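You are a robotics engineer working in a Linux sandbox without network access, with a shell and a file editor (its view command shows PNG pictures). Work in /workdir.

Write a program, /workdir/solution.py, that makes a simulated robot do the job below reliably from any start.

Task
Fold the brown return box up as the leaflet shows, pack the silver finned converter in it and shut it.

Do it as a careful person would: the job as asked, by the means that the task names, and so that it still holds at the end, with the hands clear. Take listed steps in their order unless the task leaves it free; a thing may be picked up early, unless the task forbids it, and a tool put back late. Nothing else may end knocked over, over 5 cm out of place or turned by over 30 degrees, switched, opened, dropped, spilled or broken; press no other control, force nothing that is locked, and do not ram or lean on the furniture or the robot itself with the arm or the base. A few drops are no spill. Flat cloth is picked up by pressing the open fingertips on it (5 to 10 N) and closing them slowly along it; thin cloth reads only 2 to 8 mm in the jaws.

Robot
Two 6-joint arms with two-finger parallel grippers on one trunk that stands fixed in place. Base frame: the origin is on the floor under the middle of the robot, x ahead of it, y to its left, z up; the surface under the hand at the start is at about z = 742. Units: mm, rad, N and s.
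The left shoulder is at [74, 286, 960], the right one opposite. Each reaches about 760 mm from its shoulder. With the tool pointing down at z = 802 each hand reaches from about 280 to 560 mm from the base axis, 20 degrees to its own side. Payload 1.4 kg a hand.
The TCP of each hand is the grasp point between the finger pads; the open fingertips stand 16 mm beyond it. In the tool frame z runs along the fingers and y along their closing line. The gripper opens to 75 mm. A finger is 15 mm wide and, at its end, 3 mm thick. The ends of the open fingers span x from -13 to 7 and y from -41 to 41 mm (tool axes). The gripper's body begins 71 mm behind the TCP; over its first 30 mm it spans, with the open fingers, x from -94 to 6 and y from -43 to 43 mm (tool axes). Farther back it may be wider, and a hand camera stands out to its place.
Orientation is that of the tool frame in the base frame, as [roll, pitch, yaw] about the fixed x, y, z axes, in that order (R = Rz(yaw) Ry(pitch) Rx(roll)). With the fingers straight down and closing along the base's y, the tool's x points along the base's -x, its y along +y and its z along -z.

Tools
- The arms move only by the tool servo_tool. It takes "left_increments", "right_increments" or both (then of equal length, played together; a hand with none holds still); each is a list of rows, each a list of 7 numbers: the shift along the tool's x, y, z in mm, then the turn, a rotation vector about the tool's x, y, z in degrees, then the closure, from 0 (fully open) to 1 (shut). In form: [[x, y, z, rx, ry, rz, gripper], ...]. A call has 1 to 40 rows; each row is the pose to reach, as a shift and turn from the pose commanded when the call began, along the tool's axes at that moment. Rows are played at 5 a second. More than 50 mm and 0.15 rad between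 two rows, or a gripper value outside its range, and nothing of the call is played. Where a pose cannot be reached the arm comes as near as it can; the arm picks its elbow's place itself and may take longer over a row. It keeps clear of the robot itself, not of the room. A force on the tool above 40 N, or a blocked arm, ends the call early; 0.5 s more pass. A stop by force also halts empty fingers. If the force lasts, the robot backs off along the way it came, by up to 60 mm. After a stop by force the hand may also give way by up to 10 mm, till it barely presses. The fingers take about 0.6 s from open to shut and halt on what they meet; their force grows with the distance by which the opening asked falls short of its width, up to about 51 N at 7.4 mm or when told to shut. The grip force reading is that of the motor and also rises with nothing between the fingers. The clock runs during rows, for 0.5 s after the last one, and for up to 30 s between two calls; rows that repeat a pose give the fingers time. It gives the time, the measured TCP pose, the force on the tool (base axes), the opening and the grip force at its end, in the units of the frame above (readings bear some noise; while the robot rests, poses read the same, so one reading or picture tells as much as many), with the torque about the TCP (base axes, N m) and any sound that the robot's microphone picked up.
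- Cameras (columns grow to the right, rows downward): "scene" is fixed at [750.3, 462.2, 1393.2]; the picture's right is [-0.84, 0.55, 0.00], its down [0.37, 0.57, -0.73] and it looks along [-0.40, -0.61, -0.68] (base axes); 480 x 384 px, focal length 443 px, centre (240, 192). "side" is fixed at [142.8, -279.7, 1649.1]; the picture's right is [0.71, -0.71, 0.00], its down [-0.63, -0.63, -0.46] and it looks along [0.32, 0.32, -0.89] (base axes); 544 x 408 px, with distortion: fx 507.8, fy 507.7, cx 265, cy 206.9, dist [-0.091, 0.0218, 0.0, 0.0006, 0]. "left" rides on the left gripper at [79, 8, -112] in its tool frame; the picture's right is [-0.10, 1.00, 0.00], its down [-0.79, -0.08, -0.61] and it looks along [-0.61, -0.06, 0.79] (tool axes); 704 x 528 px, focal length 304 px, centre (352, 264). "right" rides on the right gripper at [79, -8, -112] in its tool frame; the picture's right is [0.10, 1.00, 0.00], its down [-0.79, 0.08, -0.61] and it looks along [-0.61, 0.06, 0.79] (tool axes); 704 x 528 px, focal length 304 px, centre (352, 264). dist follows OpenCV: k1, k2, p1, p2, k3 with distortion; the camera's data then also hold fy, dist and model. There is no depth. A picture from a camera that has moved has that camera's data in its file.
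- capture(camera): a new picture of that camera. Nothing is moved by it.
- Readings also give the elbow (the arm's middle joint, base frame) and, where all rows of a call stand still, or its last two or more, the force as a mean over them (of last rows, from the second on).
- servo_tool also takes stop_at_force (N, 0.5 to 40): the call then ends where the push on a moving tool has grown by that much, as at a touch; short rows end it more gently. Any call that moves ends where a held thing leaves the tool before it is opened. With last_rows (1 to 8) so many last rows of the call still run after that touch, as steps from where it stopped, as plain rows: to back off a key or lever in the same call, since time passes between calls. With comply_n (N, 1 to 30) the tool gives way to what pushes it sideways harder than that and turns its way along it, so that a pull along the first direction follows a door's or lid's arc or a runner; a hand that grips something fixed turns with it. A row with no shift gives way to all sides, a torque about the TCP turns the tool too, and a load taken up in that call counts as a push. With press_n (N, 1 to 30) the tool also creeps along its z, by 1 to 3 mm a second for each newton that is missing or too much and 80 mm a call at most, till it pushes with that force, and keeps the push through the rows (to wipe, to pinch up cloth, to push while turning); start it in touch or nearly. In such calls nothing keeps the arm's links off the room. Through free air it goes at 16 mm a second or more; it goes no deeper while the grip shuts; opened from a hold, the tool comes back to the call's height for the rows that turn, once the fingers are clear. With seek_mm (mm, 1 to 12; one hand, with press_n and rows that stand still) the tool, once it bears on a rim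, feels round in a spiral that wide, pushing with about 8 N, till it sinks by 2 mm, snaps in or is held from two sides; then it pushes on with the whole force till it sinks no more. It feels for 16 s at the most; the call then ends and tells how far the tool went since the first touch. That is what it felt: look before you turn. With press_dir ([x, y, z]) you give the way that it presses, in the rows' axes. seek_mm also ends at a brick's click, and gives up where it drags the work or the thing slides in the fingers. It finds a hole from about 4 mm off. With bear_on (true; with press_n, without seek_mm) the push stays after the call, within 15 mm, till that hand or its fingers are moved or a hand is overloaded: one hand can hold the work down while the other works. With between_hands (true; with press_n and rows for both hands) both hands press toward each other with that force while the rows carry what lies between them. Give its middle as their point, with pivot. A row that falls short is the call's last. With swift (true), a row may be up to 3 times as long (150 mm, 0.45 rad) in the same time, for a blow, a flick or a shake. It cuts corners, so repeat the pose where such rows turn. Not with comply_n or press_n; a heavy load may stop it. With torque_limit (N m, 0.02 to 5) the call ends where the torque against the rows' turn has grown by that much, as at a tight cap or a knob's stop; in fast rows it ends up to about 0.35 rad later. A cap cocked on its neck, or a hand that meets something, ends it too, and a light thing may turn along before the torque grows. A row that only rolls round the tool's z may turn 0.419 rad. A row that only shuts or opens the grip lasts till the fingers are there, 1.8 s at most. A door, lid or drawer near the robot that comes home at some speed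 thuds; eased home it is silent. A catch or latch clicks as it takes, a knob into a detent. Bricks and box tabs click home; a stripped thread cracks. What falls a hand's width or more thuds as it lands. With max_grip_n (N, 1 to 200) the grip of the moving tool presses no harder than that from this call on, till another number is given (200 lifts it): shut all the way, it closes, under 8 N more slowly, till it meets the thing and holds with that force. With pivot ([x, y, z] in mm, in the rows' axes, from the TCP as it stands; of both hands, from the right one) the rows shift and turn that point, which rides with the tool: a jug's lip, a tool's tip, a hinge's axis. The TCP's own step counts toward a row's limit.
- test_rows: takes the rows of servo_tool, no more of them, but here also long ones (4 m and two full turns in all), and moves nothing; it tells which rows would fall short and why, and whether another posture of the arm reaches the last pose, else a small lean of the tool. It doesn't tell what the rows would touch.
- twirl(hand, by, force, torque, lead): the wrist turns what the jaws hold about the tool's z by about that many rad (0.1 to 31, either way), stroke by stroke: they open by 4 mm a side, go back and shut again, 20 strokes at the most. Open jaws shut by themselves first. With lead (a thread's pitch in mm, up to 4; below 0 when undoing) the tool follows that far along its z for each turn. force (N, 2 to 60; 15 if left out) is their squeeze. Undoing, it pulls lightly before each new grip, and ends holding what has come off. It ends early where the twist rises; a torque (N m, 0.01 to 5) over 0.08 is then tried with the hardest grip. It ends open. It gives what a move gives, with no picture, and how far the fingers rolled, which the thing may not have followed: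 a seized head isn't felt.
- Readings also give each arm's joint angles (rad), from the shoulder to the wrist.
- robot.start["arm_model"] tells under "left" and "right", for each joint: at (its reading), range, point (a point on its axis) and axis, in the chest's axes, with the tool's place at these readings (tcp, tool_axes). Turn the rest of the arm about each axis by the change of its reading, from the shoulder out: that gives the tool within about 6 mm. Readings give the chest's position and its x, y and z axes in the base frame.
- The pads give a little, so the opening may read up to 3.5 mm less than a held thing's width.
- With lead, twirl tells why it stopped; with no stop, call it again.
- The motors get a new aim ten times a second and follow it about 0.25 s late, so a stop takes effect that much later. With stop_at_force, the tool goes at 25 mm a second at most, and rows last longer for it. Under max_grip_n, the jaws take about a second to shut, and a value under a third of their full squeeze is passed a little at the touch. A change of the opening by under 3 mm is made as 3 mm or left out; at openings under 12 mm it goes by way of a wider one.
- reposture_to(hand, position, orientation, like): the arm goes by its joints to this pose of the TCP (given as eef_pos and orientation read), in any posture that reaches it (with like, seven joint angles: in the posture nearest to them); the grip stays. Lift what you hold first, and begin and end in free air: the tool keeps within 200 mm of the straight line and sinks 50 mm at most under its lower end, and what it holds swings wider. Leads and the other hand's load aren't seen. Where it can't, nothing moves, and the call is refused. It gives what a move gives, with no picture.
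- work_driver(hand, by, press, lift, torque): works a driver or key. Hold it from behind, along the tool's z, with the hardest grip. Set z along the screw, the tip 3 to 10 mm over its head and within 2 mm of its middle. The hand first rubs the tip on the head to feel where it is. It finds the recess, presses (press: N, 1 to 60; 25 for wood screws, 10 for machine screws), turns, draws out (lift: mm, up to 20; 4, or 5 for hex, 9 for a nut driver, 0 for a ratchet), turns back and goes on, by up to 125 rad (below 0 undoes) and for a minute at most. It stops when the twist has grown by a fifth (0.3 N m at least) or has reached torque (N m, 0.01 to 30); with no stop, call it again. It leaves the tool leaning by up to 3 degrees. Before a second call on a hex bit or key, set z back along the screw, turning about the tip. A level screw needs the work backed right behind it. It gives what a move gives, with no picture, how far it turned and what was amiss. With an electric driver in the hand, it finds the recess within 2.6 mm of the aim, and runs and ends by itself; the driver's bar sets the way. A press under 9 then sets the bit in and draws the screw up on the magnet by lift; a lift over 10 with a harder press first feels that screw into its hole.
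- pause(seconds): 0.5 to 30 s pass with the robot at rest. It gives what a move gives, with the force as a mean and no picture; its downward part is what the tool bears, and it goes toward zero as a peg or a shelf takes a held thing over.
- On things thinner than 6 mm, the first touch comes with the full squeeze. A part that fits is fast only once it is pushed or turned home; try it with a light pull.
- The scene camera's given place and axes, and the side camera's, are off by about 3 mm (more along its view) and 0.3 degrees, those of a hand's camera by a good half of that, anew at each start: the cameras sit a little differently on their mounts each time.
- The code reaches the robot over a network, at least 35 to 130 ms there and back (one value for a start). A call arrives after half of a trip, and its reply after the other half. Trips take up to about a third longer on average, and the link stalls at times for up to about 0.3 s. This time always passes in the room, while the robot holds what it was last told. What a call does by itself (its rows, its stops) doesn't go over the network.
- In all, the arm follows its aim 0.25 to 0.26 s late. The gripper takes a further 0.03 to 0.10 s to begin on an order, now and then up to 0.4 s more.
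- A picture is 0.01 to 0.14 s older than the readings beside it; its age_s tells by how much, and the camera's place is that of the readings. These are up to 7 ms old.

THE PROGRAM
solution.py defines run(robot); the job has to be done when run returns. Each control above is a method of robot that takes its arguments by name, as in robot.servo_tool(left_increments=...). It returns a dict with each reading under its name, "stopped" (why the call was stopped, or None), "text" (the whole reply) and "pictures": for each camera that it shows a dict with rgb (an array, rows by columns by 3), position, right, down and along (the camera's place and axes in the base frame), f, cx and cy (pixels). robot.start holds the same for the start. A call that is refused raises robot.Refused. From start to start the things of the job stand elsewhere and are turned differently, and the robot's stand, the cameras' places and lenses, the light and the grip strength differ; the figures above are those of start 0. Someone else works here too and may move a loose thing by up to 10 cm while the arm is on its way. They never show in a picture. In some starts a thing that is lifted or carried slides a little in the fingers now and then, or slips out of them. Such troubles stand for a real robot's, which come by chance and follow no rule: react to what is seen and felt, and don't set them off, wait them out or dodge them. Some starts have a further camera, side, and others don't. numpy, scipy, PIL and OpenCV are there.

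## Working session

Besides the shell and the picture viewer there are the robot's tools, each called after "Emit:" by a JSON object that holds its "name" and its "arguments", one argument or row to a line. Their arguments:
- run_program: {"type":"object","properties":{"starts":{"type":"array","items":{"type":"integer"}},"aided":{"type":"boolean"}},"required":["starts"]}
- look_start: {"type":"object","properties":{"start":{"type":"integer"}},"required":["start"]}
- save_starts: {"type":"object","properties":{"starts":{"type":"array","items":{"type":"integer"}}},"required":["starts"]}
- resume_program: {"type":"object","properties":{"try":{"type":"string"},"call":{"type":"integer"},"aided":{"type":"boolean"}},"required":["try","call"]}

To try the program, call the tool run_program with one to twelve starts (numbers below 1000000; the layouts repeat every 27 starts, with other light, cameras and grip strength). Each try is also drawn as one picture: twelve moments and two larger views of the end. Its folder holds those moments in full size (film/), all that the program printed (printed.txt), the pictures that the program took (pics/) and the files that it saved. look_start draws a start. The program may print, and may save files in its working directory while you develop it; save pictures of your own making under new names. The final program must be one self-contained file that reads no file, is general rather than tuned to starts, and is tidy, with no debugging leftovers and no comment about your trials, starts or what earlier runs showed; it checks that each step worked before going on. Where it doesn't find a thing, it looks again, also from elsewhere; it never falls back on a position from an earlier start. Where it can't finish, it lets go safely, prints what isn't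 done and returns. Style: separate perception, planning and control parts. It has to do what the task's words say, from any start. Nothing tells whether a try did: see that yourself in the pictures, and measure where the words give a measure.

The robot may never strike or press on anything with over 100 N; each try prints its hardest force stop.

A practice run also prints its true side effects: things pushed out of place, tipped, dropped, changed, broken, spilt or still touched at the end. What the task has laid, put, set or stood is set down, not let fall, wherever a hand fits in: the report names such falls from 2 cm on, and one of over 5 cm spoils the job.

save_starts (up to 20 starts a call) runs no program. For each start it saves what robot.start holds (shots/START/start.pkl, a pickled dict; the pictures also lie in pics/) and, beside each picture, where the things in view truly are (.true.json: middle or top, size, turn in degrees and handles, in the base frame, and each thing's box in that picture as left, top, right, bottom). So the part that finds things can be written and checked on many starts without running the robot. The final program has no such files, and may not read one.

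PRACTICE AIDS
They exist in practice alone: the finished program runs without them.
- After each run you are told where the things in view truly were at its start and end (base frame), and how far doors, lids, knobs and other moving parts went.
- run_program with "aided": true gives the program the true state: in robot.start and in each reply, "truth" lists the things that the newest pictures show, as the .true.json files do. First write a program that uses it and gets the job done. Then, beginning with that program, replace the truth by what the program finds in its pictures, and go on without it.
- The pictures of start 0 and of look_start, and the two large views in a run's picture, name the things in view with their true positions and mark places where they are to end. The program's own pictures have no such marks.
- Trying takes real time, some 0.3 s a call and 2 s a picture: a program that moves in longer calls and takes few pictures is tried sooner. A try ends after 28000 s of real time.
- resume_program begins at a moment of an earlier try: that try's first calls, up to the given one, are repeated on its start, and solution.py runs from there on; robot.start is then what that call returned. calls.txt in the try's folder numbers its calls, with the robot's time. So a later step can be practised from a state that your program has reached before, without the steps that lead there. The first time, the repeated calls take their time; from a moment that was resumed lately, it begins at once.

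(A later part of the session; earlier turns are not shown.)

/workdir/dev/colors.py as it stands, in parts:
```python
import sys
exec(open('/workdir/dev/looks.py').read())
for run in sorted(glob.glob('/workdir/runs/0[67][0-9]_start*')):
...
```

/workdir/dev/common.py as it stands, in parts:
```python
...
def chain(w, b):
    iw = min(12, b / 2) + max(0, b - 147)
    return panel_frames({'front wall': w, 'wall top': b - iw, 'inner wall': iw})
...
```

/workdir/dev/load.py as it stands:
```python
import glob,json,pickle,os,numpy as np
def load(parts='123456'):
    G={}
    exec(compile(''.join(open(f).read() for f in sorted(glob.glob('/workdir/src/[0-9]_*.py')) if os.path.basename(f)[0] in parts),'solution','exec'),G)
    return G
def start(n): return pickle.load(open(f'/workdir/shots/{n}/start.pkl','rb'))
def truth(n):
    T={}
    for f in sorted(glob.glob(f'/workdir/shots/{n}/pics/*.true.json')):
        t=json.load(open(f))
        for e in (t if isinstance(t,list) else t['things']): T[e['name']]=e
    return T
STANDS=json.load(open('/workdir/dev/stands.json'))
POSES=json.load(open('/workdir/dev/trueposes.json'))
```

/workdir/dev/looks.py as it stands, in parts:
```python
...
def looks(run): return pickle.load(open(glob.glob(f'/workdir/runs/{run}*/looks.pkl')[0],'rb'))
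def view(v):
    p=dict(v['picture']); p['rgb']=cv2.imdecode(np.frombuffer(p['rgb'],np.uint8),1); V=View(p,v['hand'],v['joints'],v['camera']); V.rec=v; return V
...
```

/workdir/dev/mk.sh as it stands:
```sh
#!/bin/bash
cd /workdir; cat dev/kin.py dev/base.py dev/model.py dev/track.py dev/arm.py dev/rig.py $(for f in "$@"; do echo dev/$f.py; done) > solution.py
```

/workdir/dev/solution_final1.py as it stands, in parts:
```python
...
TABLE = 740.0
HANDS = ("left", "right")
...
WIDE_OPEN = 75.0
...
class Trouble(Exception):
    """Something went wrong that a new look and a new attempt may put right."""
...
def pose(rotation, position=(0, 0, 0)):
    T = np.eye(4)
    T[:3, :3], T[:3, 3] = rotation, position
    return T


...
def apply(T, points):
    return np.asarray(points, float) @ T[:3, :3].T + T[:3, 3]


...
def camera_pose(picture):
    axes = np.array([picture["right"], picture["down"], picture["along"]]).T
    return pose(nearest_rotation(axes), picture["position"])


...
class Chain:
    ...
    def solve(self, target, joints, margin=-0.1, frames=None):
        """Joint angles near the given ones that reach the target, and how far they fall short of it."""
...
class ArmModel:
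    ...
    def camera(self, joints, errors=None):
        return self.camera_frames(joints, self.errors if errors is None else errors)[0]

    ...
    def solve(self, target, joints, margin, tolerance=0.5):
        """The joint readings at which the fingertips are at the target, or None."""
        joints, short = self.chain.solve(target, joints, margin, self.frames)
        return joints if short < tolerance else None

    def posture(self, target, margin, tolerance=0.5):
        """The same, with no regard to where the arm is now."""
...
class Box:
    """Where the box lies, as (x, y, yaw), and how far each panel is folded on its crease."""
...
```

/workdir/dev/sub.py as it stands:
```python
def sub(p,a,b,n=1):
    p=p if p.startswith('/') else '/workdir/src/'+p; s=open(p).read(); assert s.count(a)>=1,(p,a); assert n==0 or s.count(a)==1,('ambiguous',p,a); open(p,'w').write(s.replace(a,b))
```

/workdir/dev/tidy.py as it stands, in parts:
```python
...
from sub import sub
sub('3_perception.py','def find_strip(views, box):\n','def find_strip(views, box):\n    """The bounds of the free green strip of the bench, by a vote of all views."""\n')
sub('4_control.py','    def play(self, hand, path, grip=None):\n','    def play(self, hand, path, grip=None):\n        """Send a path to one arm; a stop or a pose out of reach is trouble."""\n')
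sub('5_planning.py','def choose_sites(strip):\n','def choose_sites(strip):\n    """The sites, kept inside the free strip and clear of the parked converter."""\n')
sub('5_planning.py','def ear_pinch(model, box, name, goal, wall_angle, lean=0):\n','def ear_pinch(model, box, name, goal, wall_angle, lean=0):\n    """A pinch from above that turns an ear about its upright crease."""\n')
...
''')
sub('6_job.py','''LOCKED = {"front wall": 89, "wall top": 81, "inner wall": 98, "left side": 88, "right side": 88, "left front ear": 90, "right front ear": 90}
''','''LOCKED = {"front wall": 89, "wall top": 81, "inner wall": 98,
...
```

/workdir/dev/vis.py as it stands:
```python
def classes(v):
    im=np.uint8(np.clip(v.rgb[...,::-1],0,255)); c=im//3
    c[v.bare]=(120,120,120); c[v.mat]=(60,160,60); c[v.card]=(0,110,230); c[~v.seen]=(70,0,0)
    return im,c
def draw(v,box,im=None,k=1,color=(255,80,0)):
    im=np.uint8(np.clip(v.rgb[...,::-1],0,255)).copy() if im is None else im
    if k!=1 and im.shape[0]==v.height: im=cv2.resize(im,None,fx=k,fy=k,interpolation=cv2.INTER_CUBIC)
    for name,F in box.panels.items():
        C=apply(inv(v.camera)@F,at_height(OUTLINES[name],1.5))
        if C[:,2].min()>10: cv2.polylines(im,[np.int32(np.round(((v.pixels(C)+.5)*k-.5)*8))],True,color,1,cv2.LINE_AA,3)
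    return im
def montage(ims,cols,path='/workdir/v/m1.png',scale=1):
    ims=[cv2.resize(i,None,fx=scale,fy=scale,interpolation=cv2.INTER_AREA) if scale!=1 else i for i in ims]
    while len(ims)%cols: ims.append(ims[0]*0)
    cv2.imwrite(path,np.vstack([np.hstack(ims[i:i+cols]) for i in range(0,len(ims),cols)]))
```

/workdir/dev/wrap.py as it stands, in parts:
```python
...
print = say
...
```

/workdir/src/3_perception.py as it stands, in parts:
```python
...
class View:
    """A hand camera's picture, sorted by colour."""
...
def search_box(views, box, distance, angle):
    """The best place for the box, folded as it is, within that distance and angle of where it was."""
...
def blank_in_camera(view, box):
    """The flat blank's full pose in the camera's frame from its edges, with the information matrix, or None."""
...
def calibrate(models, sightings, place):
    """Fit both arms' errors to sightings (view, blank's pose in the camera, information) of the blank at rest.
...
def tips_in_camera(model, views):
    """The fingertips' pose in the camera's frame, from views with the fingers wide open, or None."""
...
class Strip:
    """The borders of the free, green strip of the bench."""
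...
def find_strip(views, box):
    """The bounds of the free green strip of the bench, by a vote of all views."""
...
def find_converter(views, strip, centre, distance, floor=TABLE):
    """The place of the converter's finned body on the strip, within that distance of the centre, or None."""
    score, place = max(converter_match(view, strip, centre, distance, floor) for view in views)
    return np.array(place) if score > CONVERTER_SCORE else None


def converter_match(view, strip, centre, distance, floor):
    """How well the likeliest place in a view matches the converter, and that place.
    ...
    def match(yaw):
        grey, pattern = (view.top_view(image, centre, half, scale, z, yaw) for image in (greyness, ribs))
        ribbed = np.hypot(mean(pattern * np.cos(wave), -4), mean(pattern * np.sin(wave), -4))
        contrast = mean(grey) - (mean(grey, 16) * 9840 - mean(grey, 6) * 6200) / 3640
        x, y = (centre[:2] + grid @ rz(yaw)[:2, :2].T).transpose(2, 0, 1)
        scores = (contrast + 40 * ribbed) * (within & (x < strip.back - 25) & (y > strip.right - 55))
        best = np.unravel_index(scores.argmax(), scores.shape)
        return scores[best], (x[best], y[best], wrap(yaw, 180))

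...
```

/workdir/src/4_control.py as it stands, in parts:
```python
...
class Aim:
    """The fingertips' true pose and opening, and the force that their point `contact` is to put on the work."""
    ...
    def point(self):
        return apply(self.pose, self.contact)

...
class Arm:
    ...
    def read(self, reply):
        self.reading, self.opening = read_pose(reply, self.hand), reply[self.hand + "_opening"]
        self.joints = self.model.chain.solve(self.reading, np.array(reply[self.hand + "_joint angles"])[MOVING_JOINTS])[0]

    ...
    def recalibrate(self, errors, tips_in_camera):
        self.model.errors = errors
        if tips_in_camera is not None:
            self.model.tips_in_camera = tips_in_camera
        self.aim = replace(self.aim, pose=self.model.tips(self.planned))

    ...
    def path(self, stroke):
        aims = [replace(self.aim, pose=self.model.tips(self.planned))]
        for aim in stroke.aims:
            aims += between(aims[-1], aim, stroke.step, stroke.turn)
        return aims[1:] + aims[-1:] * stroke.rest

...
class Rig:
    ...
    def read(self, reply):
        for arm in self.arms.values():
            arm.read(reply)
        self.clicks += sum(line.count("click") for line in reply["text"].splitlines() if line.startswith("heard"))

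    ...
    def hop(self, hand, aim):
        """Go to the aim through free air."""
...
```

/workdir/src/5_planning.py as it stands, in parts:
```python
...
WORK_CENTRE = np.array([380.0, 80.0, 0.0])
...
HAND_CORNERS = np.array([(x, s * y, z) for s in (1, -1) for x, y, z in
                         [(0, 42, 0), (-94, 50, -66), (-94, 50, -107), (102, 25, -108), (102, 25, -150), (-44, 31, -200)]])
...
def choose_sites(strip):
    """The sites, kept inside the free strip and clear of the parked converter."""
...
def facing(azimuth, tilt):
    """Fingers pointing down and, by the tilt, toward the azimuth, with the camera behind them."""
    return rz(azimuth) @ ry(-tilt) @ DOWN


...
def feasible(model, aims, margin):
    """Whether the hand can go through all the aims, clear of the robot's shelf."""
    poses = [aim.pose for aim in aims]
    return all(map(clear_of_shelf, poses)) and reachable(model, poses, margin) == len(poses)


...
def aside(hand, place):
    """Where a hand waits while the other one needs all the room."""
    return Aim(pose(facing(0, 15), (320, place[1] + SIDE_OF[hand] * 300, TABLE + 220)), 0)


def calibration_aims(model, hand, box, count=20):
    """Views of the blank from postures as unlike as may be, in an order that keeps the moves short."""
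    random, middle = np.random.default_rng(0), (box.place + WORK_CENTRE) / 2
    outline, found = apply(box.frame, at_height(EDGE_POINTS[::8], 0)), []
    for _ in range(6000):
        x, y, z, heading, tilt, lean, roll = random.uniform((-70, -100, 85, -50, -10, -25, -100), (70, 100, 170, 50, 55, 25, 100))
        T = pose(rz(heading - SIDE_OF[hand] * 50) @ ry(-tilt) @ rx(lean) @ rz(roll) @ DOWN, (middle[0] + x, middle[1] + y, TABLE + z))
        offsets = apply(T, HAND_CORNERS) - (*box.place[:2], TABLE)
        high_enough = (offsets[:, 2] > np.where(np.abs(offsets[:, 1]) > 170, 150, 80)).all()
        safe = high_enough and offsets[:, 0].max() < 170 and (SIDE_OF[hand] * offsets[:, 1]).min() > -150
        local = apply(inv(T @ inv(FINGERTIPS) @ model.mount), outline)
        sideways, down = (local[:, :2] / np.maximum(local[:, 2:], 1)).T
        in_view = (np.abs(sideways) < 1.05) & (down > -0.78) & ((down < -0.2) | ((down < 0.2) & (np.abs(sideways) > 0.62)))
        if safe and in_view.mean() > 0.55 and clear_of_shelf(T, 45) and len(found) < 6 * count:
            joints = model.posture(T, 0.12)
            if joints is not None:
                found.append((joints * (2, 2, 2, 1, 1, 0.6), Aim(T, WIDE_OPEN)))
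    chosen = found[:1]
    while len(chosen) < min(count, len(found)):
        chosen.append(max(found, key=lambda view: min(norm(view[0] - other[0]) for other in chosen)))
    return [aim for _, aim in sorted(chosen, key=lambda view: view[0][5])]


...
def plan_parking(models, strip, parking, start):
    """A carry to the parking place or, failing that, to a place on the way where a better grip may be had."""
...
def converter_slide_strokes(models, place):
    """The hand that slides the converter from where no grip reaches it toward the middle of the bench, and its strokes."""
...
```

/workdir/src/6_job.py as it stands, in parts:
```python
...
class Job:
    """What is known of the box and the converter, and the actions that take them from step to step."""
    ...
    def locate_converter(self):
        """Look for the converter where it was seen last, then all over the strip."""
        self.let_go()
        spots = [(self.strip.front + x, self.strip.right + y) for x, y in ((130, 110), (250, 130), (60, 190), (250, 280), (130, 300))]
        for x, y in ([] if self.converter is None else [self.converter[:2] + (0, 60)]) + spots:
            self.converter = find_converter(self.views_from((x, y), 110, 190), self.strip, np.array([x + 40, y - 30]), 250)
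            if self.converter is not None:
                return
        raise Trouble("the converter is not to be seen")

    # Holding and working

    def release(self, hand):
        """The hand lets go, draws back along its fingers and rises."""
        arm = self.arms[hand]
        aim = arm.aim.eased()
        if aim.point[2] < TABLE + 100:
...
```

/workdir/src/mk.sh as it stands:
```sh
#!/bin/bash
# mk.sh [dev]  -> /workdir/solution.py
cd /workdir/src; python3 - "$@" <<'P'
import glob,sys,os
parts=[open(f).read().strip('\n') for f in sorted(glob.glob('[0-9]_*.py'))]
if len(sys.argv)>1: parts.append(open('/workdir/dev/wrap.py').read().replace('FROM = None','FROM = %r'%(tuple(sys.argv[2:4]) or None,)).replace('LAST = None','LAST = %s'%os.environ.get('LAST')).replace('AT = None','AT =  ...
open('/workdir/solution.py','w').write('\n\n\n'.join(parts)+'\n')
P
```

View /workdir/v/chk987.png

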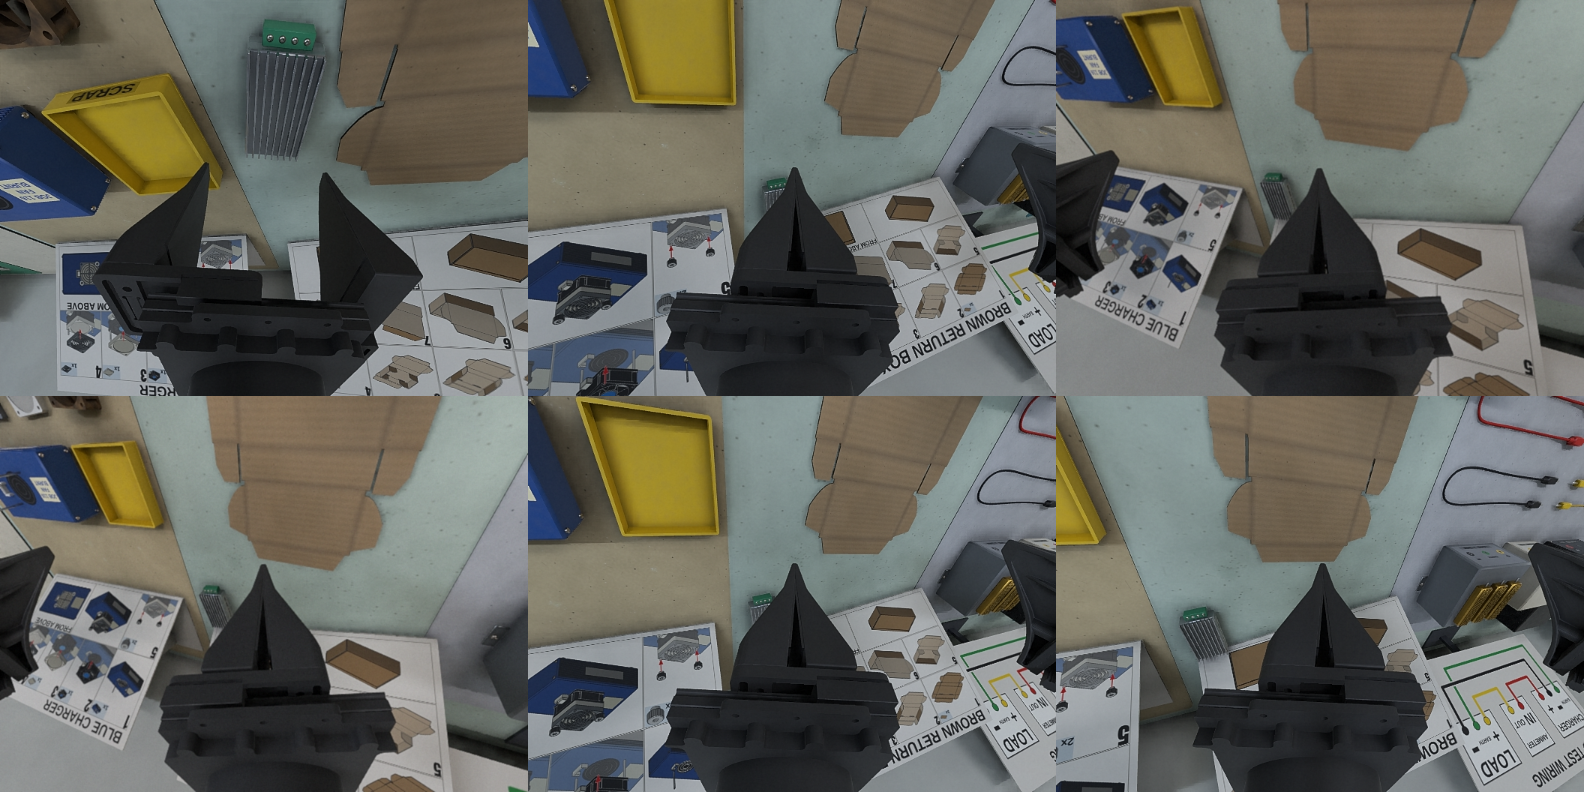

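Emit:
{"name": "save_starts", "arguments": {
  "starts": [987654]
}}

```text
shots/987654: start.pkl, pics/000_scene.true.json, pics/000_right.true.json, pics/000_left.true.json, pics/000_side.true.json
```

```bash
cd /workdir; cat runs/086_start987654/pics/151_right.json; echo; sed -n '/^class Rig/,/def play(/p' src/4_control.py; grep -n "def recalibrate" -A12 src/4_control.py; grep -n "def camera_pose" -A5 src/*.py; python3 -c "
import json
s=json.load(open('dev/stands.json')); print(type(s), len(s)); print(s[21] if isinstance(s,list) else s.get('21'))"
```

```text
{"position": [340.0, -147.2, 1046.3], "right": [-0.117, 0.9321, 0.3429], "down": [0.7935, -0.1199, 0.5965], "along": [0.5971, 0.3419, -0.7256], "f": 303.8, "cx": 352.0, "cy": 264.0, "age_s": 0.028}
class Rig:
    """Both arms and their cameras."""

    def __init__(self, robot):
        self.robot = robot
        self.arms = {hand: Arm(robot.start, hand) for hand in HANDS}
        self.clicks = 0
        self.adrift = set()

    def read(self, reply):
        for arm in self.arms.values():
            arm.read(reply)
        self.clicks += sum(line.count("click") for line in reply["text"].splitlines() if line.startswith("heard"))

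    def play(self, hand, path, grip=None):
84:    def recalibrate(self, errors, tips_in_camera):
85-        self.model.errors = errors
86-        if tips_in_camera is not None:
87-            self.model.tips_in_camera = tips_in_camera
88-        self.aim = replace(self.aim, pose=self.model.tips(self.planned))
89-
90-    def tips(self):
91-        return self.model.tips(self.joints - LINK_FLEX * (self.commanded - self.joints))
92-
93-    def shortfall(self, aim):
94-        return aim.point - apply(self.tips(), aim.contact)
95-
96-    def path(self, stroke):
src/2_models.py:14:def camera_pose(picture):
src/2_models.py-15-    axes = np.array([picture["right"], picture["down"], picture["along"]]).T
src/2_models.py-16-    return pose(nearest_rotation(axes), picture["position"])
src/2_models.py-17-
src/2_models.py-18-
src/2_models.py-19-def camera_mount(side):
<class 'dict'> 27
[150, -100]
```

```bash
cd /workdir; cat > dev/replay_cal.py <<'P'
import sys,glob,json,os,pickle,cv2,numpy as np
sys.path.insert(0,'/workdir/dev')
from load import load
G=load(); globals().update({k:v for k,v in G.items() if not k.startswith('__')})
def replay(rd,n):
    class R: start=pickle.load(open(f'/workdir/shots/{n}/start.pkl','rb')); Refused=Exception
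    job=Job(R())
    def mk(f):
        hand=os.path.basename(f)[4:-4]; p=json.load(open(f[:-4]+'.json')); p['rgb']=cv2.imread(f)[...,::-1]
        m=job.models[hand]; T=camera_pose(p)@inv(m.mount)
        best=None
        for seed in [job.arms[hand].joints]+[np.array(job.arms[hand].joints)*[1,1,1,1,1,0]+[0,0,0,0,0,w] for w in (-1.5,0,1.5)]:
            j=m.chain.solve(T,seed)
            if best is None or np.max(np.abs(j[1]))<np.max(np.abs(best[1]))-1e-3: best=j
        j=best[0]; job.arms[hand].joints=j
        return View(p,hand,j,m.camera(j))
    fs=[f for f in sorted(glob.glob(rd+'/pics/*.png')) if not os.path.basename(f).startswith('000')]
    first=[mk(f) for f in fs[:2]]
    for v in first:
        box=search_box([v],Box(WORK_CENTRE),200,180)
        if blank_in_camera(v,box) is not None: break
    views=[mk(f) for f in fs[2:46]]
    poses=[blank_in_camera(v,search_box([v],box,60,18)) for v in views]
    s=[(v,*f) for v,f in zip(views,poses) if f is not None]
    errors,place,misses=calibrate(job.models,s,box.place)
    for hand,arm in job.arms.items(): arm.recalibrate(errors[hand],tips_in_camera(arm.model,[v for v in views if v.hand==hand]))
    for v in views: v.camera=job.models[v.hand].camera(v.joints)
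    job.box=Box(place); job.strip=find_strip(views,job.box); job.sites=choose_sites(job.strip)
    return job,views,fs[46:],mk
if __name__=='__main__':
    job,views,rest,mk=replay(sys.argv[1],int(sys.argv[2]))
    print(job.box.place,job.strip,job.sites.parking)
    for f in rest[:17]:
        v=mk(f)
        print(os.path.basename(f),[ (round(float(s),2),np.round(p).tolist()) for s,p in (converter_match(v,job.strip,np.array([480,-30.]),250,TABLE),converter_match(v,replace(job.strip,back=900),np.array([595,-35.]),30,TABLE))])
P
time python3 dev/replay_cal.py runs/086_start987654 987654
```

```text
[281.02964376 128.62665535  -5.45599003] Strip(front=np.float64(163.5296437576581), back=np.float64(628.529643757658), right=np.float64(-103.8733446488227), left=np.float64(331.1266553511773)) [560.         -56.87334465   0.        ]
120_right.png [(2.53, [351.0, -43.0, -17.0]), (0.38, [593.0, -53.0, -12.0])]
121_left.png [(2.74, [350.0, -58.0, -18.0]), (0.46, [624.0, -31.0, -33.0])]
124_left.png [(2.79, [350.0, -43.0, -17.0]), (0.26, [568.0, -40.0, 55.0])]
125_right.png [(2.39, [353.0, -35.0, -16.0]), (0.01, [588.0, -64.0, 46.0])]
129_right.png [(2.63, [350.0, -39.0, -16.0]), (0.61, [625.0, -36.0, -20.0])]
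151_right.png [(0.64, [580.0, -44.0, -48.0]), (0.64, [578.0, -43.0, -49.0])]
152_left.png [(0.73, [603.0, -68.0, 5.0]), (0.69, [607.0, -62.0, 0.0])]
155_left.png [(0.55, [431.0, 40.0, 27.0]), (0.27, [584.0, -63.0, -39.0])]
156_right.png [(0.64, [603.0, -158.0, 87.0]), (0.0, [589.0, -64.0, 37.0])]
160_left.png [(0.75, [603.0, -66.0, -3.0]), (0.72, [604.0, -63.0, -6.0])]
161_right.png [(0.58, [604.0, -158.0, 0.0]), (0.58, [609.0, -55.0, 6.0])]
164_left.png [(0.71, [603.0, -72.0, -14.0]), (0.62, [599.0, -65.0, -10.0])]
165_right.png [(1.01, [602.0, -54.0, 4.0]), (1.14, [613.0, -53.0, 5.0])]
169_left.png [(1.57, [602.0, -75.0, 4.0]), (1.29, [606.0, -63.0, 5.0])]
170_right.png [(1.76, [603.0, -53.0, 5.0]), (2.05, [616.0, -46.0, 6.0])]
173_right.png [(1.69, [603.0, -50.0, 3.0]), (1.81, [612.0, -49.0, 3.0])]
174_left.png [(1.15, [604.0, -72.0, 7.0]), (1.03, [612.0, -59.0, 4.0])]
real	1m15.089s
user	0m49.120s
sys	0m1.688s
```

```bash
cd /workdir; cat dev/looks.py | head -30; nproc; ls -d runs/080_* runs/078_*; ls runs/080_start236 | head -8; grep -n "def swing" -A22 src/4_control.py
```

```text
import sys; sys.path.insert(0,'/workdir/dev')
from load import *
G=load(); globals().update(G); exec(open('/workdir/dev/vis.py').read())
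exec('def true_place'+open('/workdir/dev/wrap.py').read().split('def true_place')[1].split('class DevRig')[0])
def looks(run): return pickle.load(open(glob.glob(f'/workdir/runs/{run}*/looks.pkl')[0],'rb'))
def view(v):
    p=dict(v['picture']); p['rgb']=cv2.imdecode(np.frombuffer(p['rgb'],np.uint8),1); V=View(p,v['hand'],v['joints'],v['camera']); V.rec=v; return V
def views(look): return [view(v) for v in look['views']]
def true_angles(look):
    t={}; [t.update(v['truth']) for v in look['views']]; t={**look['truth'],**t}
    return {k:t[k]['now'] for k in PANELS if k in t and 'now' in t[k]}
def true_box(look):
    t={}; [t.update(v['truth']) for v in look['views']]; return true_place(t)
2
runs/078_start118
runs/078_start126
runs/078_start128
runs/078_start129
runs/078_start130
runs/078_start131
runs/078_start132
runs/078_start149
runs/080_start222
runs/080_start226
runs/080_start228
runs/080_start230
runs/080_start234
runs/080_start236
runs/080_start240
runs/080_start242
calls.txt
film
film.png
log.txt
looks.pkl
pics
printed.txt
solution.py
102:    def swing(self, aim):
103-        """A path to the aim that is straight in the joints."""
104-        goal = self.model.posture(aim.pose, 0.03, NEAR_ENOUGH)
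105-        if goal is None:
106-            raise Trouble(f"the {self.hand} hand cannot reach there")
107-        change = goal - self.planned
108-        return [Aim(self.model.tips(self.planned + t * change), self.aim.opening + t * (aim.opening - self.aim.opening))
109-                for t in np.linspace(0, 1, int(np.abs(change).max() / 0.1) + 3)[1:]] + [aim] * 2
110-
111-    def rows(self, path):
112-        """For each row of the path: its aim, the joints that reach the aim, and the joints to command.
113-
114-        The command may lead the hand only so far, or the robot would take the arm for blocked."""
115-        chain, planned, before, rows = self.model.chain, self.planned, self.commanded, []
116-        for aim in path:
117-            planned = self.model.solve(aim.pose, planned, 0.02, NEAR_ENOUGH)
118-            if planned is None:
119-                raise Trouble(f"the {self.hand} hand cannot reach there")
120-            T, points, axes = chain.frames(planned)
121-            lead = (1 + LINK_FLEX) * np.cross(axes, aim.point - points) @ aim.force / 1000 / JOINT_STIFFNESS
122-            ahead = pose_gap(chain.tcp(planned + lead), T)
123-            lead /= max(1, norm(ahead[:3]) / MOST_LEAD, norm(ahead[3:]) / MOST_LEAD_TURN)
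124-            commanded = np.clip(planned + lead, chain.low + 0.005, chain.high - 0.005)
```

```bash
cd /workdir; cp -r src dev/src_bak_083; cat > dev/fp.py <<'P'
exec(open('/workdir/dev/looks.py').read())
import re
for run in sys.argv[1:]:
    rd=glob.glob(f'/workdir/runs/{run}*')[0]
    L=looks(run)
    st=pickle.load(open(rd+'/state_1.pkl','rb'))
    s=st['strip']; strip=Strip(*s) if not isinstance(s,dict) else Strip(**s)
    # last looks: the converter is in the box, so the far border is empty
    out=[]
    for look in L[-3:]:
        for v in views(look):
            sc,p=converter_match(v,replace(strip,back=strip.back+45),np.array([strip.back+20,strip.right+100]),130,TABLE)
            out.append((round(float(sc),2),int(p[0]-strip.back),int(p[1]-strip.right)))
    print(run,int(strip.back),sorted(out)[-3:],flush=True)
P
python3 -c "
import pickle
exec(open('/workdir/dev/looks.py').read())
st=pickle.load(open('/workdir/runs/080_start236/state_1.pkl','rb')); print(type(st), list(st) if isinstance(st,dict) else '', st['strip'] if isinstance(st,dict) and 'strip' in st else '')"; time python3 dev/fp.py 080_start236 080_start230 080_start240 080_start242 080_start222 080_start228 078_start129 078_start118
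```

```text
<class 'dict'> ['start', 'calls', 'truth', 'arms', 'box', 'strip', 'holds', 'converter', 'creased', 'packed'] {'front': np.float64(144.2070130182425), 'back': np.float64(554.2070130182425), 'right': np.float64(-149.9498575523482), 'left': np.float64(290.0501424476518)}
080_start236 554 [(1.15, 19, 51), (1.16, 19, 49), (1.17, 19, 54)]
080_start230 593 [(0.99, 19, 52), (1.04, 19, 56), (1.05, 19, 39)]
080_start240 633 [(1.26, 19, 24), (1.28, 19, 28), (1.3, 19, 15)]
080_start242 610 [(1.81, 18, 81), (1.83, 16, 85), (1.83, 18, 81)]
080_start222 726 [(0.63, 19, -29), (0.65, 19, -28), (0.67, 19, -28)]
080_start228 594 [(1.78, 19, 64), (1.79, 19, 67), (1.8, 19, 64)]
078_start129 627 [(1.08, 19, 61), (1.1, 19, 50), (1.11, 19, 50)]
078_start118 584 [(0.64, 19, 90), (0.68, 19, 101), (0.73, 19, 93)]
real	0m23.681s
user	0m13.509s
sys	0m0.699s
```

```bash
cd /workdir; cat > dev/fp.py <<'P'
exec(open('/workdir/dev/looks.py').read())
for run in sys.argv[1:]:
    rd=glob.glob(f'/workdir/runs/{run}*')[0]
    L=looks(run)
    if not os.path.exists(rd+'/state_26.pkl'): continue
    strip=Strip(**pickle.load(open(rd+'/state_1.pkl','rb'))['strip'])
    V=[v for look in L[-3:] for v in views(look)]
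    print(run,int(strip.back),[max(round(float(converter_match(v,replace(strip,back=strip.back+25+d),np.array([strip.back-40,strip.right+100]),130,TABLE)[0]),2) for v in V) for d in (-25,-10,0)],flush=True)
P
time python3 dev/fp.py 080_start236 080_start230 080_start240 080_start242 080_start228 080_start226 080_start234 078_start129 078_start118 078_start130 078_start131 078_start132
```

```text
080_start236 554 [1.59, 1.59, 1.59]
080_start230 593 [0.84, 0.84, 0.84]
080_start240 633 [0.64, 0.94, 1.01]
080_start242 610 [0.81, 1.29, 1.6]
080_start228 594 [0.61, 1.1, 1.42]
080_start226 583 [1.23, 1.23, 1.23]
080_start234 698 [0.47, 0.68, 0.81]
078_start129 627 [0.54, 0.54, 0.71]
078_start118 584 [1.07, 1.07, 1.07]
078_start130 610 [0.71, 1.09, 1.46]
078_start131 656 [0.51, 0.67, 0.93]
078_start132 634 [0.54, 0.92, 1.07]
real	1m11.773s
user	0m54.354s
sys	0m0.643s
```

```bash
cd /workdir; cat > dev/fix1.py <<'P'
import sys; sys.path.insert(0,'/workdir/dev')
from sub import sub
sub('3_perception.py','(x < strip.back - 25)','(x < strip.back - 5)')
sub('5_planning.py','''def calibration_aims(''','''def far_lookouts(strip):
    """Aims for the right hand, from which its camera sees the strip's far border between the open fingers."""
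    x = min(strip.back - 100, 550)
    return [Aim(pose(facing(0, 15), (x, strip.right + y, TABLE + 125)), WIDE_OPEN) for y in (60, 150, -10)]


def calibration_aims(''')
sub('6_job.py','''        """Look for the converter where it was seen last, then all over the strip."""''','''        """Look for the converter where it was seen last, then all over the strip, then closely along its far border."""''')
sub('6_job.py','''            if self.converter is not None:
                return
        raise Trouble("the converter is not to be seen")
''','''            if self.converter is not None:
                return
        self.rig.hop("left", aside("left", self.box.place))
        for aim in far_lookouts(self.strip):
            self.rig.hop("right", aim)
            self.converter = find_converter([self.rig.view("right")], self.strip, aim.point + (50, 0, 0), 130)
            if self.converter is not None:
                return
        raise Trouble("the converter is not to be seen")
''')
P
python3 dev/fix1.py; cat > dev/chk_far.py <<'P'
exec(open('/workdir/dev/looks.py').read())
class R: start=pickle.load(open('/workdir/shots/987654/start.pkl','rb')); Refused=Exception
job=Job(R()); m=job.models['right']
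for back in (550,630,730):
    for right in (-250,-150,-100,-50):
        print(back,right,[m.posture(a.pose,0.08) is not None for a in far_lookouts(Strip(150,back,right,right+435))])
strip=Strip(163.5,628.5,-103.9,331.1); sites=choose_sites(strip)
for c in [(613,-50,5),(620,-60,-20),(620,-10,30),(600,20,80)]:
    carry=plan_parking(job.models,strip,sites.parking,np.array(c,float))
    if carry is None: print(c,None); continue
    P=apply(carry.take.pose,HAND_CORNERS)
    print(c,carry.hand,np.round(carry.take.pose[:3,2],2),[(int(p[0]),int(p[2]-TABLE)) for p in P[:3]],np.round(carry.put.point))
P
python3 dev/chk_far.py; src/mk.sh dev
```

```text
550 -250 [True, True, True]
550 -150 [True, True, True]
550 -100 [True, True, True]
550 -50 [True, False, True]
630 -250 [True, True, True]
630 -150 [True, False, True]
630 -100 [False, False, True]
630 -50 [False, False, True]
730 -250 [True, True, True]
730 -150 [False, False, True]
730 -100 [False, False, True]
730 -50 [False, False, False]
(613, -50, 5) None
(620, -60, -20) None
(620, -10, 30) None
(600, 20, 80) None
```

```bash
cd /workdir; cat > dev/chk_far2.py <<'P'
exec(open('/workdir/dev/looks.py').read())
class R: start=pickle.load(open('/workdir/shots/987654/start.pkl','rb')); Refused=Exception
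job=Job(R())
for hand in HANDS:
  m=job.models[hand]
  for z in (24,125):
    for tilt in (0,15,30,45,60):
        row=[]
        for y in (-150,-50,50,100):
            best=0
            for x in range(420,760,10):
                if m.posture(pose(facing(0,tilt),(x,y,TABLE+z)),0.08) is not None: best=x
            row.append(best)
        print(hand,z,tilt,row)
for c in [(613,-50,5),(620,-60,-20),(620,-10,30),(600,20,80),(650,0,0),(670,0,0),(660,50,0)]:
    try:
        hand,strokes=converter_slide_strokes(job.models,np.array(c,float)); a=strokes[1].aims[-1]
        P=apply(a.pose,HAND_CORNERS)
        print(c,hand,np.round(a.pose[:3,2],2),np.round(a.point),[(int(p[0]),int(p[2]-TABLE)) for p in P[:3]])
    except Trouble as t: print(c,t)
P
time python3 dev/chk_far2.py
```

```text
left 24 0 [0, 0, 480, 500]
left 24 15 [0, 480, 550, 570]
left 24 30 [430, 550, 620, 640]
left 24 45 [510, 620, 680, 700]
left 24 60 [570, 670, 730, 750]
left 125 0 [0, 0, 450, 470]
left 125 15 [0, 450, 520, 550]
left 125 30 [0, 520, 590, 620]
left 125 45 [480, 600, 670, 690]
left 125 60 [560, 670, 730, 750]
right 24 0 [520, 480, 0, 0]
right 24 15 [590, 550, 480, 430]
right 24 30 [660, 620, 550, 500]
right 24 45 [720, 680, 620, 570]
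right 24 60 [750, 730, 670, 630]
right 125 0 [490, 450, 0, 0]
right 125 15 [560, 520, 450, 0]
right 125 30 [640, 590, 520, 470]
right 125 45 [710, 670, 600, 550]
right 125 60 [750, 730, 670, 620]
(613, -50, 5) right [ 0.5   0.   -0.87] [584. -45. 764.] [(584, 24), (632, 128), (612, 163)]
(620, -60, -20) right [ 0.5   0.   -0.87] [590. -62. 764.] [(589, 24), (637, 128), (617, 163)]
(620, -10, 30) right [ 0.43  0.25 -0.87] [590. -14. 764.] [(568, 24), (606, 128), (588, 163)]
(600, 20, 80) right [ 0.43  0.25 -0.87] [586.   8. 764.] [(564, 24), (602, 128), (584, 163)]
(650, 0, 0) right [ 0.71  0.   -0.71] [622.   0. 764.] [(622, 24), (641, 137), (612, 166)]
(670, 0, 0) right [ 0.71  0.   -0.71] [642.   0. 764.] [(642, 24), (661, 137), (632, 166)]
(660, 50, 0) right [ 0.61  0.35 -0.71] [632.  50. 764.] [(611, 24), (624, 137), (599, 166)]
real	0m23.971s
user	0m22.987s
sys	0m0.078s
```

```bash
cd /workdir; cat > dev/fix2.py <<'P'
import sys; sys.path.insert(0,'/workdir/dev')
from sub import sub
sub('5_planning.py','''def far_lookouts(strip):
    """Aims for the right hand, from which its camera sees the strip's far border between the open fingers."""
    x = min(strip.back - 100, 550)
    return [Aim(pose(facing(0, 15), (x, strip.right + y, TABLE + 125)), WIDE_OPEN) for y in (60, 150, -10)]
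''','''def far_lookouts(model, strip):
    """Aims as far out as the hand gets, from which its camera sees the strip's far border past the open fingers."""
    for y in (50, 140):
        aims = [Aim(pose(facing(0, 25), (x, strip.right + y, TABLE + 125)), WIDE_OPEN) for x in np.arange(strip.back - 90, 380, -20)]
        yield from [aim for aim in aims if feasible(model, [aim], 0.08)][:1]
''')
sub('6_job.py','far_lookouts(self.strip)','far_lookouts(self.models["right"], self.strip)')
P
python3 dev/fix2.py; python3 - <<'P'
exec(open('/workdir/dev/looks.py').read())
class R: start=pickle.load(open('/workdir/shots/987654/start.pkl','rb')); Refused=Exception
job=Job(R()); m=job.models['right']
for back in (550,630,730):
    for right in (-250,-150,-100,-50):
        print(back,right,[np.round(a.point[:2]).tolist() for a in far_lookouts(m,Strip(150,back,right,right+435))])
P
LAST=2 src/mk.sh dev
```

```text
550 -250 [[460.0, -200.0], [460.0, -110.0]]
550 -150 [[460.0, -100.0], [460.0, -10.0]]
550 -100 [[460.0, -50.0], [460.0, 40.0]]
550 -50 [[460.0, 0.0], [440.0, 90.0]]
630 -250 [[540.0, -200.0], [540.0, -110.0]]
630 -150 [[540.0, -100.0], [540.0, -10.0]]
630 -100 [[540.0, -50.0], [500.0, 40.0]]
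630 -50 [[540.0, 0.0], [440.0, 90.0]]
730 -250 [[620.0, -200.0], [600.0, -110.0]]
730 -150 [[580.0, -100.0], [540.0, -10.0]]
730 -100 [[560.0, -50.0], [500.0, 40.0]]
730 -50 [[540.0, 0.0], [440.0, 90.0]]
```

Emit:
{"name": "run_program", "arguments": {
  "starts": [987654],
  "aided": true
}}

```text
start 987654: the program ran to its end; ended at 1202 s after 533 calls; force stops 0; side effects: none; picture: runs/088_start987654/film.png
truly, at the start (base frame, mm): brown return box middle [267.0, 137.0, 741.0], turned -93.0 degrees; silver finned converter middle [333.0, -30.0, 752.0], turned 165.0 degrees; brown return box inside top [269.0, 137.0, 743.0], turned -93.0 degrees; brown return box right side middle [261.0, 36.0, 741.0], turned to 0.0 degrees (shut 90.0, open 0.0); brown return box right back ear middle [328.0, 33.0, 741.0], turned to 0.0 degrees (shut 90.0, open 0.0); brown return box right front ear middle [192.0, 41.0, 741.0], turned to 0.0 degrees (shut 90.0, open 0.0); burnt fan middle [229.0, -179.0, 754.0], turned -96.0 degrees; brown return box right lid wing middle [395.0, 39.0, 741.0], turned to 0.0 degrees (shut 90.0, open 0.0); tray middle [360.0, -160.0, 754.0], turned -90.0 degrees; brown return box left side middle [273.0, 237.0, 741.0], turned to 0.0 degrees (shut 90.0, open 0.0); brown return box left front ear middle [204.0, 241.0, 741.0], turned to 0.0 degrees (shut 90.0, open 0.0); brown return box left back ear middle [340.0, 233.0, 741.0], turned to 0.0 degrees (shut 90.0, open 0.0); brown return box back wall middle [335.0, 133.0, 741.0], turned to 0.0 degrees (shut 90.0, open 0.0); brown return box front wall middle [199.0, 141.0, 741.0], turned to -0.0 degrees (shut 90.0, open 0.0); brown return box wall top middle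 [176.0, 142.0, 741.0], turned to -0.0 degrees (shut 90.0, open 0.0); brown return box lid middle [398.0, 129.0, 741.0], turned to 0.0 degrees (shut 90.0, open 0.0)
truly, at the end (base frame, mm): brown return box middle [361.0, 90.0, 741.0], turned -2.0 degrees; silver finned converter middle [346.0, 90.0, 755.0], turned 178.0 degrees; brown return box inside top [361.0, 92.0, 743.0], turned -2.0 degrees; brown return box wall top middle [359.0, 44.0, 779.0], turned to 94.3 degrees (shut 90.0, open 0.0); tray middle [360.0, -160.0, 754.0], turned -90.0 degrees; brown return box front wall middle [359.0, 41.0, 761.0], turned to 89.2 degrees (shut 90.0, open 0.0); brown return box inner wall middle [359.0, 48.0, 760.0], turned to 84.6 degrees (shut 90.0, open 0.0); brown return box left front ear middle [301.0, 47.0, 760.0], turned to 89.5 degrees (shut 90.0, open 0.0); brown return box lid flap middle [360.0, 52.0, 762.0], turned to 84.4 degrees (shut 90.0, open 0.0); brown return box left back ear middle [303.0, 139.0, 760.0], turned to 89.2 degrees (shut 90.0, open 0.0); brown return box back wall middle [363.0, 140.0, 761.0], turned to 86.8 degrees (shut 90.0, open 0.0); brown return box right front ear middle [417.0, 42.0, 760.0], turned to 89.5 degrees (shut 90.0, open 0.0); brown return box lid middle [361.0, 97.0, 778.0], turned to 94.8 degrees (shut 90.0, open 0.0); burnt fan middle [229.0, -179.0, 754.0], turned -96.0 degrees; brown return box right back ear middle [423.0, 134.0, 760.0], turned to 89.2 degrees (shut 90.0, open 0.0); brown return box left lid wing middle [285.0, 98.0, 765.0], turned to 93.6 degrees (shut 90.0, open 0.0)
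truly, parts that move: brown return box right side turns from 90 (shut) to 0 (open) degrees: 0 at the start, 0 to 135.7 on the way, 89.6 at the end; brown return box right back ear turns from 90 (shut) to 0 (open) degrees: 0 at the start, -128.6 to 172.1 on the way, 89.2 at the end; brown return box right front ear turns from 90 (shut) to 0 (open) degrees: 0 at the start, -2.7 to 159.2 on the way, 89.5 at the end; brown return box right lid wing turns from 90 (shut) to 0 (open) degrees: 0 at the start, 0 to 172 on the way, 94 at the end; brown return box left side turns from 90 (shut) to 0 (open) degrees: 0 at the start, 0 to 135.1 on the way, 89.7 at the end; brown return box left front ear turns from 90 (shut) to 0 (open) degrees: 0 at the start, -1.6 to 158.5 on the way, 89.5 at the end; brown return box left back ear turns from 90 (shut) to 0 (open) degrees: 0 at the start, -109.9 to 172.1 on the way, 89.2 at the end; brown return box back wall turns from 90 (shut) to 0 (open) degrees: 0 at the start, -13.1 to 90.9 on the way, 86.8 at the end
== 27 shut the lid: ok, attempts 1, call 533, t 1202
```

```bash
cd /workdir; ls -d runs/08[6-9]*; ls -la --time-style=full-iso runs/088_start987654 | head -8; ls -la --time-style=full-iso runs/087* 2>/dev/null | head -8; awk '/^== 0/{p=1} p{print} /^== 2 /{exit}' runs/088_start987654/log.txt | cut -c1-220 | head -40; grep -n "^LAST\|LAST" solution.py | head; diff -r dev/src_bak_083 src
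```

```text
runs/086_start10007
runs/086_start123456
runs/086_start280
runs/086_start282
runs/086_start288
runs/086_start314159
runs/086_start654321
runs/086_start987654
runs/088_start987654
total 66176
drwxr-xr-x   4 agent agent     4096 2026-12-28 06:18:24.983247171 +0000 .
drwxr-xr-x 173 agent agent     4096 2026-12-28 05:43:54.143340170 +0000 ..
-rw-r--r--   1 agent agent    11815 1970-01-01 00:00:00.000000000 +0000 calls.txt
drwxr-xr-x   2 agent agent     4096 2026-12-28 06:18:24.943247173 +0000 film
-rw-r--r--   1 agent agent  1480264 1970-01-01 00:00:00.000000000 +0000 film.png
-rw-r--r--   1 agent agent     9591 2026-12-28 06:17:55.411248499 +0000 log.txt
-rw-r--r--   1 agent agent 65596389 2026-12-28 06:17:55.455248497 +0000 looks.pkl
== 0 find the blank and calibrate the arms on it: ok, attempts 1, call 100, t 182
  converter 2 [347.8, -44.0, -17.0] score 2.73 true ([333.0, -30.0, 752.0], 165.0, 0)
  converter 3 [349.9, -44.0, -16.0] score 2.62 true ([333.0, -30.0, 752.0], 165.0, 0)
  converter 4 [557.2, -70.2, -2.0] score 2.80 true ([539.0, -42.0, 752.0], -179.0, 0)
  look 5 (call 130) [280.0, 128.9, -5.3] misfit 0.01 err [13.0, -7.9, -1.8]  
== 1 put the converter out of the way: ok, attempts 1, call 130, t 235
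  look 6 (call 141) [351.4, 99.4, -2.5] misfit 0.02 err [12.4, -10.2, -1.8]  
  look 7 (call 152) [360.7, 93.9, -3.0] misfit 0.02 err [12.2, -10.4, -2.0]  
== 2 lay the blank straight: ok, attempts 2, call 152, t 280
2175:LAST = 2
2277:            ok = job.achieve(step); (log if ok and (k != LAST or not FROM) and k < len(steps) - 1 else say)('== %d %s: %s, attempts %d, call %d, t %.0f' % (k, step.goal, 'ok' if ok else 'FAILED', job.attempt, R.calls, R.t), flush=True)
2279:            if k == LAST and FROM: pickle.dump(state(job), open('state_%d.pkl' % k, 'wb')); return
diff -r dev/src_bak_083/3_perception.py src/3_perception.py
360c360
<         scores = (contrast + 40 * ribbed) * (within & (x < strip.back - 25) & (y > strip.right - 55))
---
>         scores = (contrast + 40 * ribbed) * (within & (x < strip.back - 5) & (y > strip.right - 55))
diff -r dev/src_bak_083/5_planning.py src/5_planning.py
92a93,99
> def far_lookouts(model, strip):
>     """Aims as far out as the hand gets, from which its camera sees the strip's far border past the open fingers."""
>     for y in (50, 140):
>         aims = [Aim(pose(facing(0, 25), (x, strip.right + y, TABLE + 125)), WIDE_OPEN) for x in np.arange(strip.back - 90, 380, -20)]
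>         yield from [aim for aim in aims if feasible(model, [aim], 0.08)][:1]
> 
> 
diff -r dev/src_bak_083/6_job.py src/6_job.py
184c184
<         """Look for the converter where it was seen last, then all over the strip."""
---
>         """Look for the converter where it was seen last, then all over the strip, then closely along its far border."""
188a189,194
>             if self.converter is not None:
>                 return
>         self.rig.hop("left", aside("left", self.box.place))
>         for aim in far_lookouts(self.models["right"], self.strip):
>             self.rig.hop("right", aim)
>             self.converter = find_converter([self.rig.view("right")], self.strip, aim.point + (50, 0, 0), 130)
```

```bash
cd /workdir; src/mk.sh; cp solution.py dev/solution_final2.py; sed -n '/^def state/,$p' dev/wrap.py; sed -n '/^class Arm/,/def recalibrate/p' src/4_control.py; sed -n 104,131p runs/086_start987654/calls.txt | tr '\n' ';'; echo; sed -n 104,131p runs/088_start987654/calls.txt | tr '\n' ';'
```

```text
def state(job):
    arms = {h: dict({k: v for k, v in vars(a).items() if k not in ('model', 'aim')}, aim=vars(a.aim), errors=a.model.errors, tips=a.model.tips_in_camera) for h, a in job.arms.items()}
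    return dict(start={k: v for k, v in job.rig.robot.start.items() if k != 'pictures'}, calls=job.rig.robot.calls, truth=job.rig.robot.truth, arms=arms, box=(job.box.place, job.box.angles), strip=job.strip and vars(job.strip),
                holds={h: f.__name__ for h, f in job.holds.items()}, converter=job.converter, creased=set(job.creased), packed=job.packed)
def restore(job, S):
    for h, a in job.arms.items():
        d = dict(S['arms'][h]); a.model.errors, a.model.tips_in_camera = d.pop('errors'), d.pop('tips'); a.aim = Aim(**d.pop('aim')); vars(a).update(d)
    job.rig.robot.calls, job.rig.robot.truth = S['calls'], S['truth']; job.box = Box(*S['box']); job.strip = Strip(**S['strip']); job.sites = choose_sites(job.strip)
    job.holds = {h: globals()[f] for h, f in S['holds'].items()}; job.converter, job.creased, job.packed = S['converter'], S['creased'], S['packed']
def run(robot):
    global JOB
    global FROM
    R = Logged(robot); first = 0; now = robot.start
    if now['time_s'] < 1: FROM = None
    if FROM:
        first = int(FROM[1]) + 1; import glob; S = min((pickle.load(open(f, 'rb')) for f in glob.glob('/workdir/runs/%s/state_%s.pkl' % FROM)), key=lambda S: sum(norm(S['arms'][h]['reading'][:3, 3] - now[h + '_eef_pos']) for h in HANDS)); R.start = S['start']
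    JOB = job = DevJob(R)
    if FROM: restore(job, S)
    if FROM and AT:
        for a in job.arms.values(): a.read(now); a.aim = a.aim.opened(a.opening); a.settle()
        job.rig.adrift.update(HANDS); job.holds.clear(); job.expect(AT); job.watched = tuple(AT); job.look()
    steps = list(job.steps())
    try:
        for k, step in enumerate(steps):
            if k < first: continue
            ok = job.achieve(step); (log if ok and (k != LAST or not FROM) and k < len(steps) - 1 else say)('== %d %s: %s, attempts %d, call %d, t %.0f' % (k, step.goal, 'ok' if ok else 'FAILED', job.attempt, R.calls, R.t), flush=True)
            if not ok: job.let_go(); return
            if k == LAST and FROM: pickle.dump(state(job), open('state_%d.pkl' % k, 'wb')); return
            pickle.dump(state(job), open('state_%d.pkl' % k, 'wb'))
    finally:
        for look in job.looks:
            for v in look['views']:
                if not isinstance(v['picture']['rgb'], bytes): v['picture']['rgb'] = cv2.imencode('.png', v['picture']['rgb'])[1].tobytes()
        pickle.dump(job.looks, open('looks.pkl', 'wb'))
        with open('trace.txt', 'w') as f:
            for e in R.log:
                t = e['truth']; p = true_place(t); force = [re.search(r'%s_force: (.*)' % h, e['text']) for h in (e['hand'], OTHER.get(e['hand']))]
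                f.write('%d %s %s F%s | %s %s\n' % (e['call'], str(e['hand'])[0], e.get('dev', ''), ' o'.join(x[1].replace(',', '') for x in force if x), p is not None and r1(p) or '', ' '.join('%s%.0f' % (SHORT[k], t[k]['now']) for k in PANELS if k in t and abs(t[k].get('now', 0)) > 2)))
class Arm:
    """One arm: its readings, its aim, and the joint command that lies beyond the aim by what the force needs."""

    def __init__(self, start, hand):
        self.hand, self.model = hand, ArmModel(start, hand)
        self.read(start)
        self.aim = Aim(np.eye(4), self.opening)
        self.settle()

    def read(self, reply):
        self.reading, self.opening = read_pose(reply, self.hand), reply[self.hand + "_opening"]
        self.joints = self.model.chain.solve(self.reading, np.array(reply[self.hand + "_joint angles"])[MOVING_JOINTS])[0]

    def settle(self):
        """Take the measured pose as the commanded one, as the robot does when it stops a call."""
        self.command, self.commanded, self.planned = self.reading, self.joints, self.joints
        self.aim, self.bias = Aim(self.tips(), self.aim.opening), np.zeros(3)

    def recalibrate(self, errors, tips_in_camera):
104 176.4 s capture;105 181.2 s servo_tool;106 183.9 s servo_tool;107 184.0 s capture;108 185.9 s servo_tool;109 186.7 s servo_tool;110 189.0 s servo_tool;111 189.8 s servo_tool;112 191.3 s servo_tool;113 193.5 s servo_tool;114 200.0 s servo_tool;115 200.8 s servo_tool;116 201.9 s servo_tool;117 202.7 s servo_tool;118 204.1 s servo_tool;119 205.6 s servo_tool;120 207.6 s servo_tool;121 208.6 s servo_tool;122 209.9 s servo_tool;123 211.7 s servo_tool;124 214.4 s servo_tool;125 217.2 s servo_tool;126 217.4 s capture;127 217.5 s capture;128 221.4 s servo_tool;129 224.3 s servo_tool;130 224.4 s capture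;131 224.6 s capture;
104 187.6 s capture;105 192.7 s servo_tool;106 195.4 s servo_tool;107 195.5 s capture;108 197.1 s servo_tool;109 199.6 s servo_tool;110 200.4 s servo_tool;111 201.9 s servo_tool;112 203.7 s servo_tool;113 210.2 s servo_tool;114 211.0 s servo_tool;115 212.1 s servo_tool;116 212.9 s servo_tool;117 214.3 s servo_tool;118 215.8 s servo_tool;119 217.8 s servo_tool;120 218.9 s servo_tool;121 220.1 s servo_tool;122 222.0 s servo_tool;123 224.6 s servo_tool;124 227.4 s servo_tool;125 227.6 s capture;126 227.8 s capture;127 232.3 s servo_tool;128 235.0 s servo_tool;129 235.1 s capture;130 235.3 s capture;131 237.7 s servo_tool;
```

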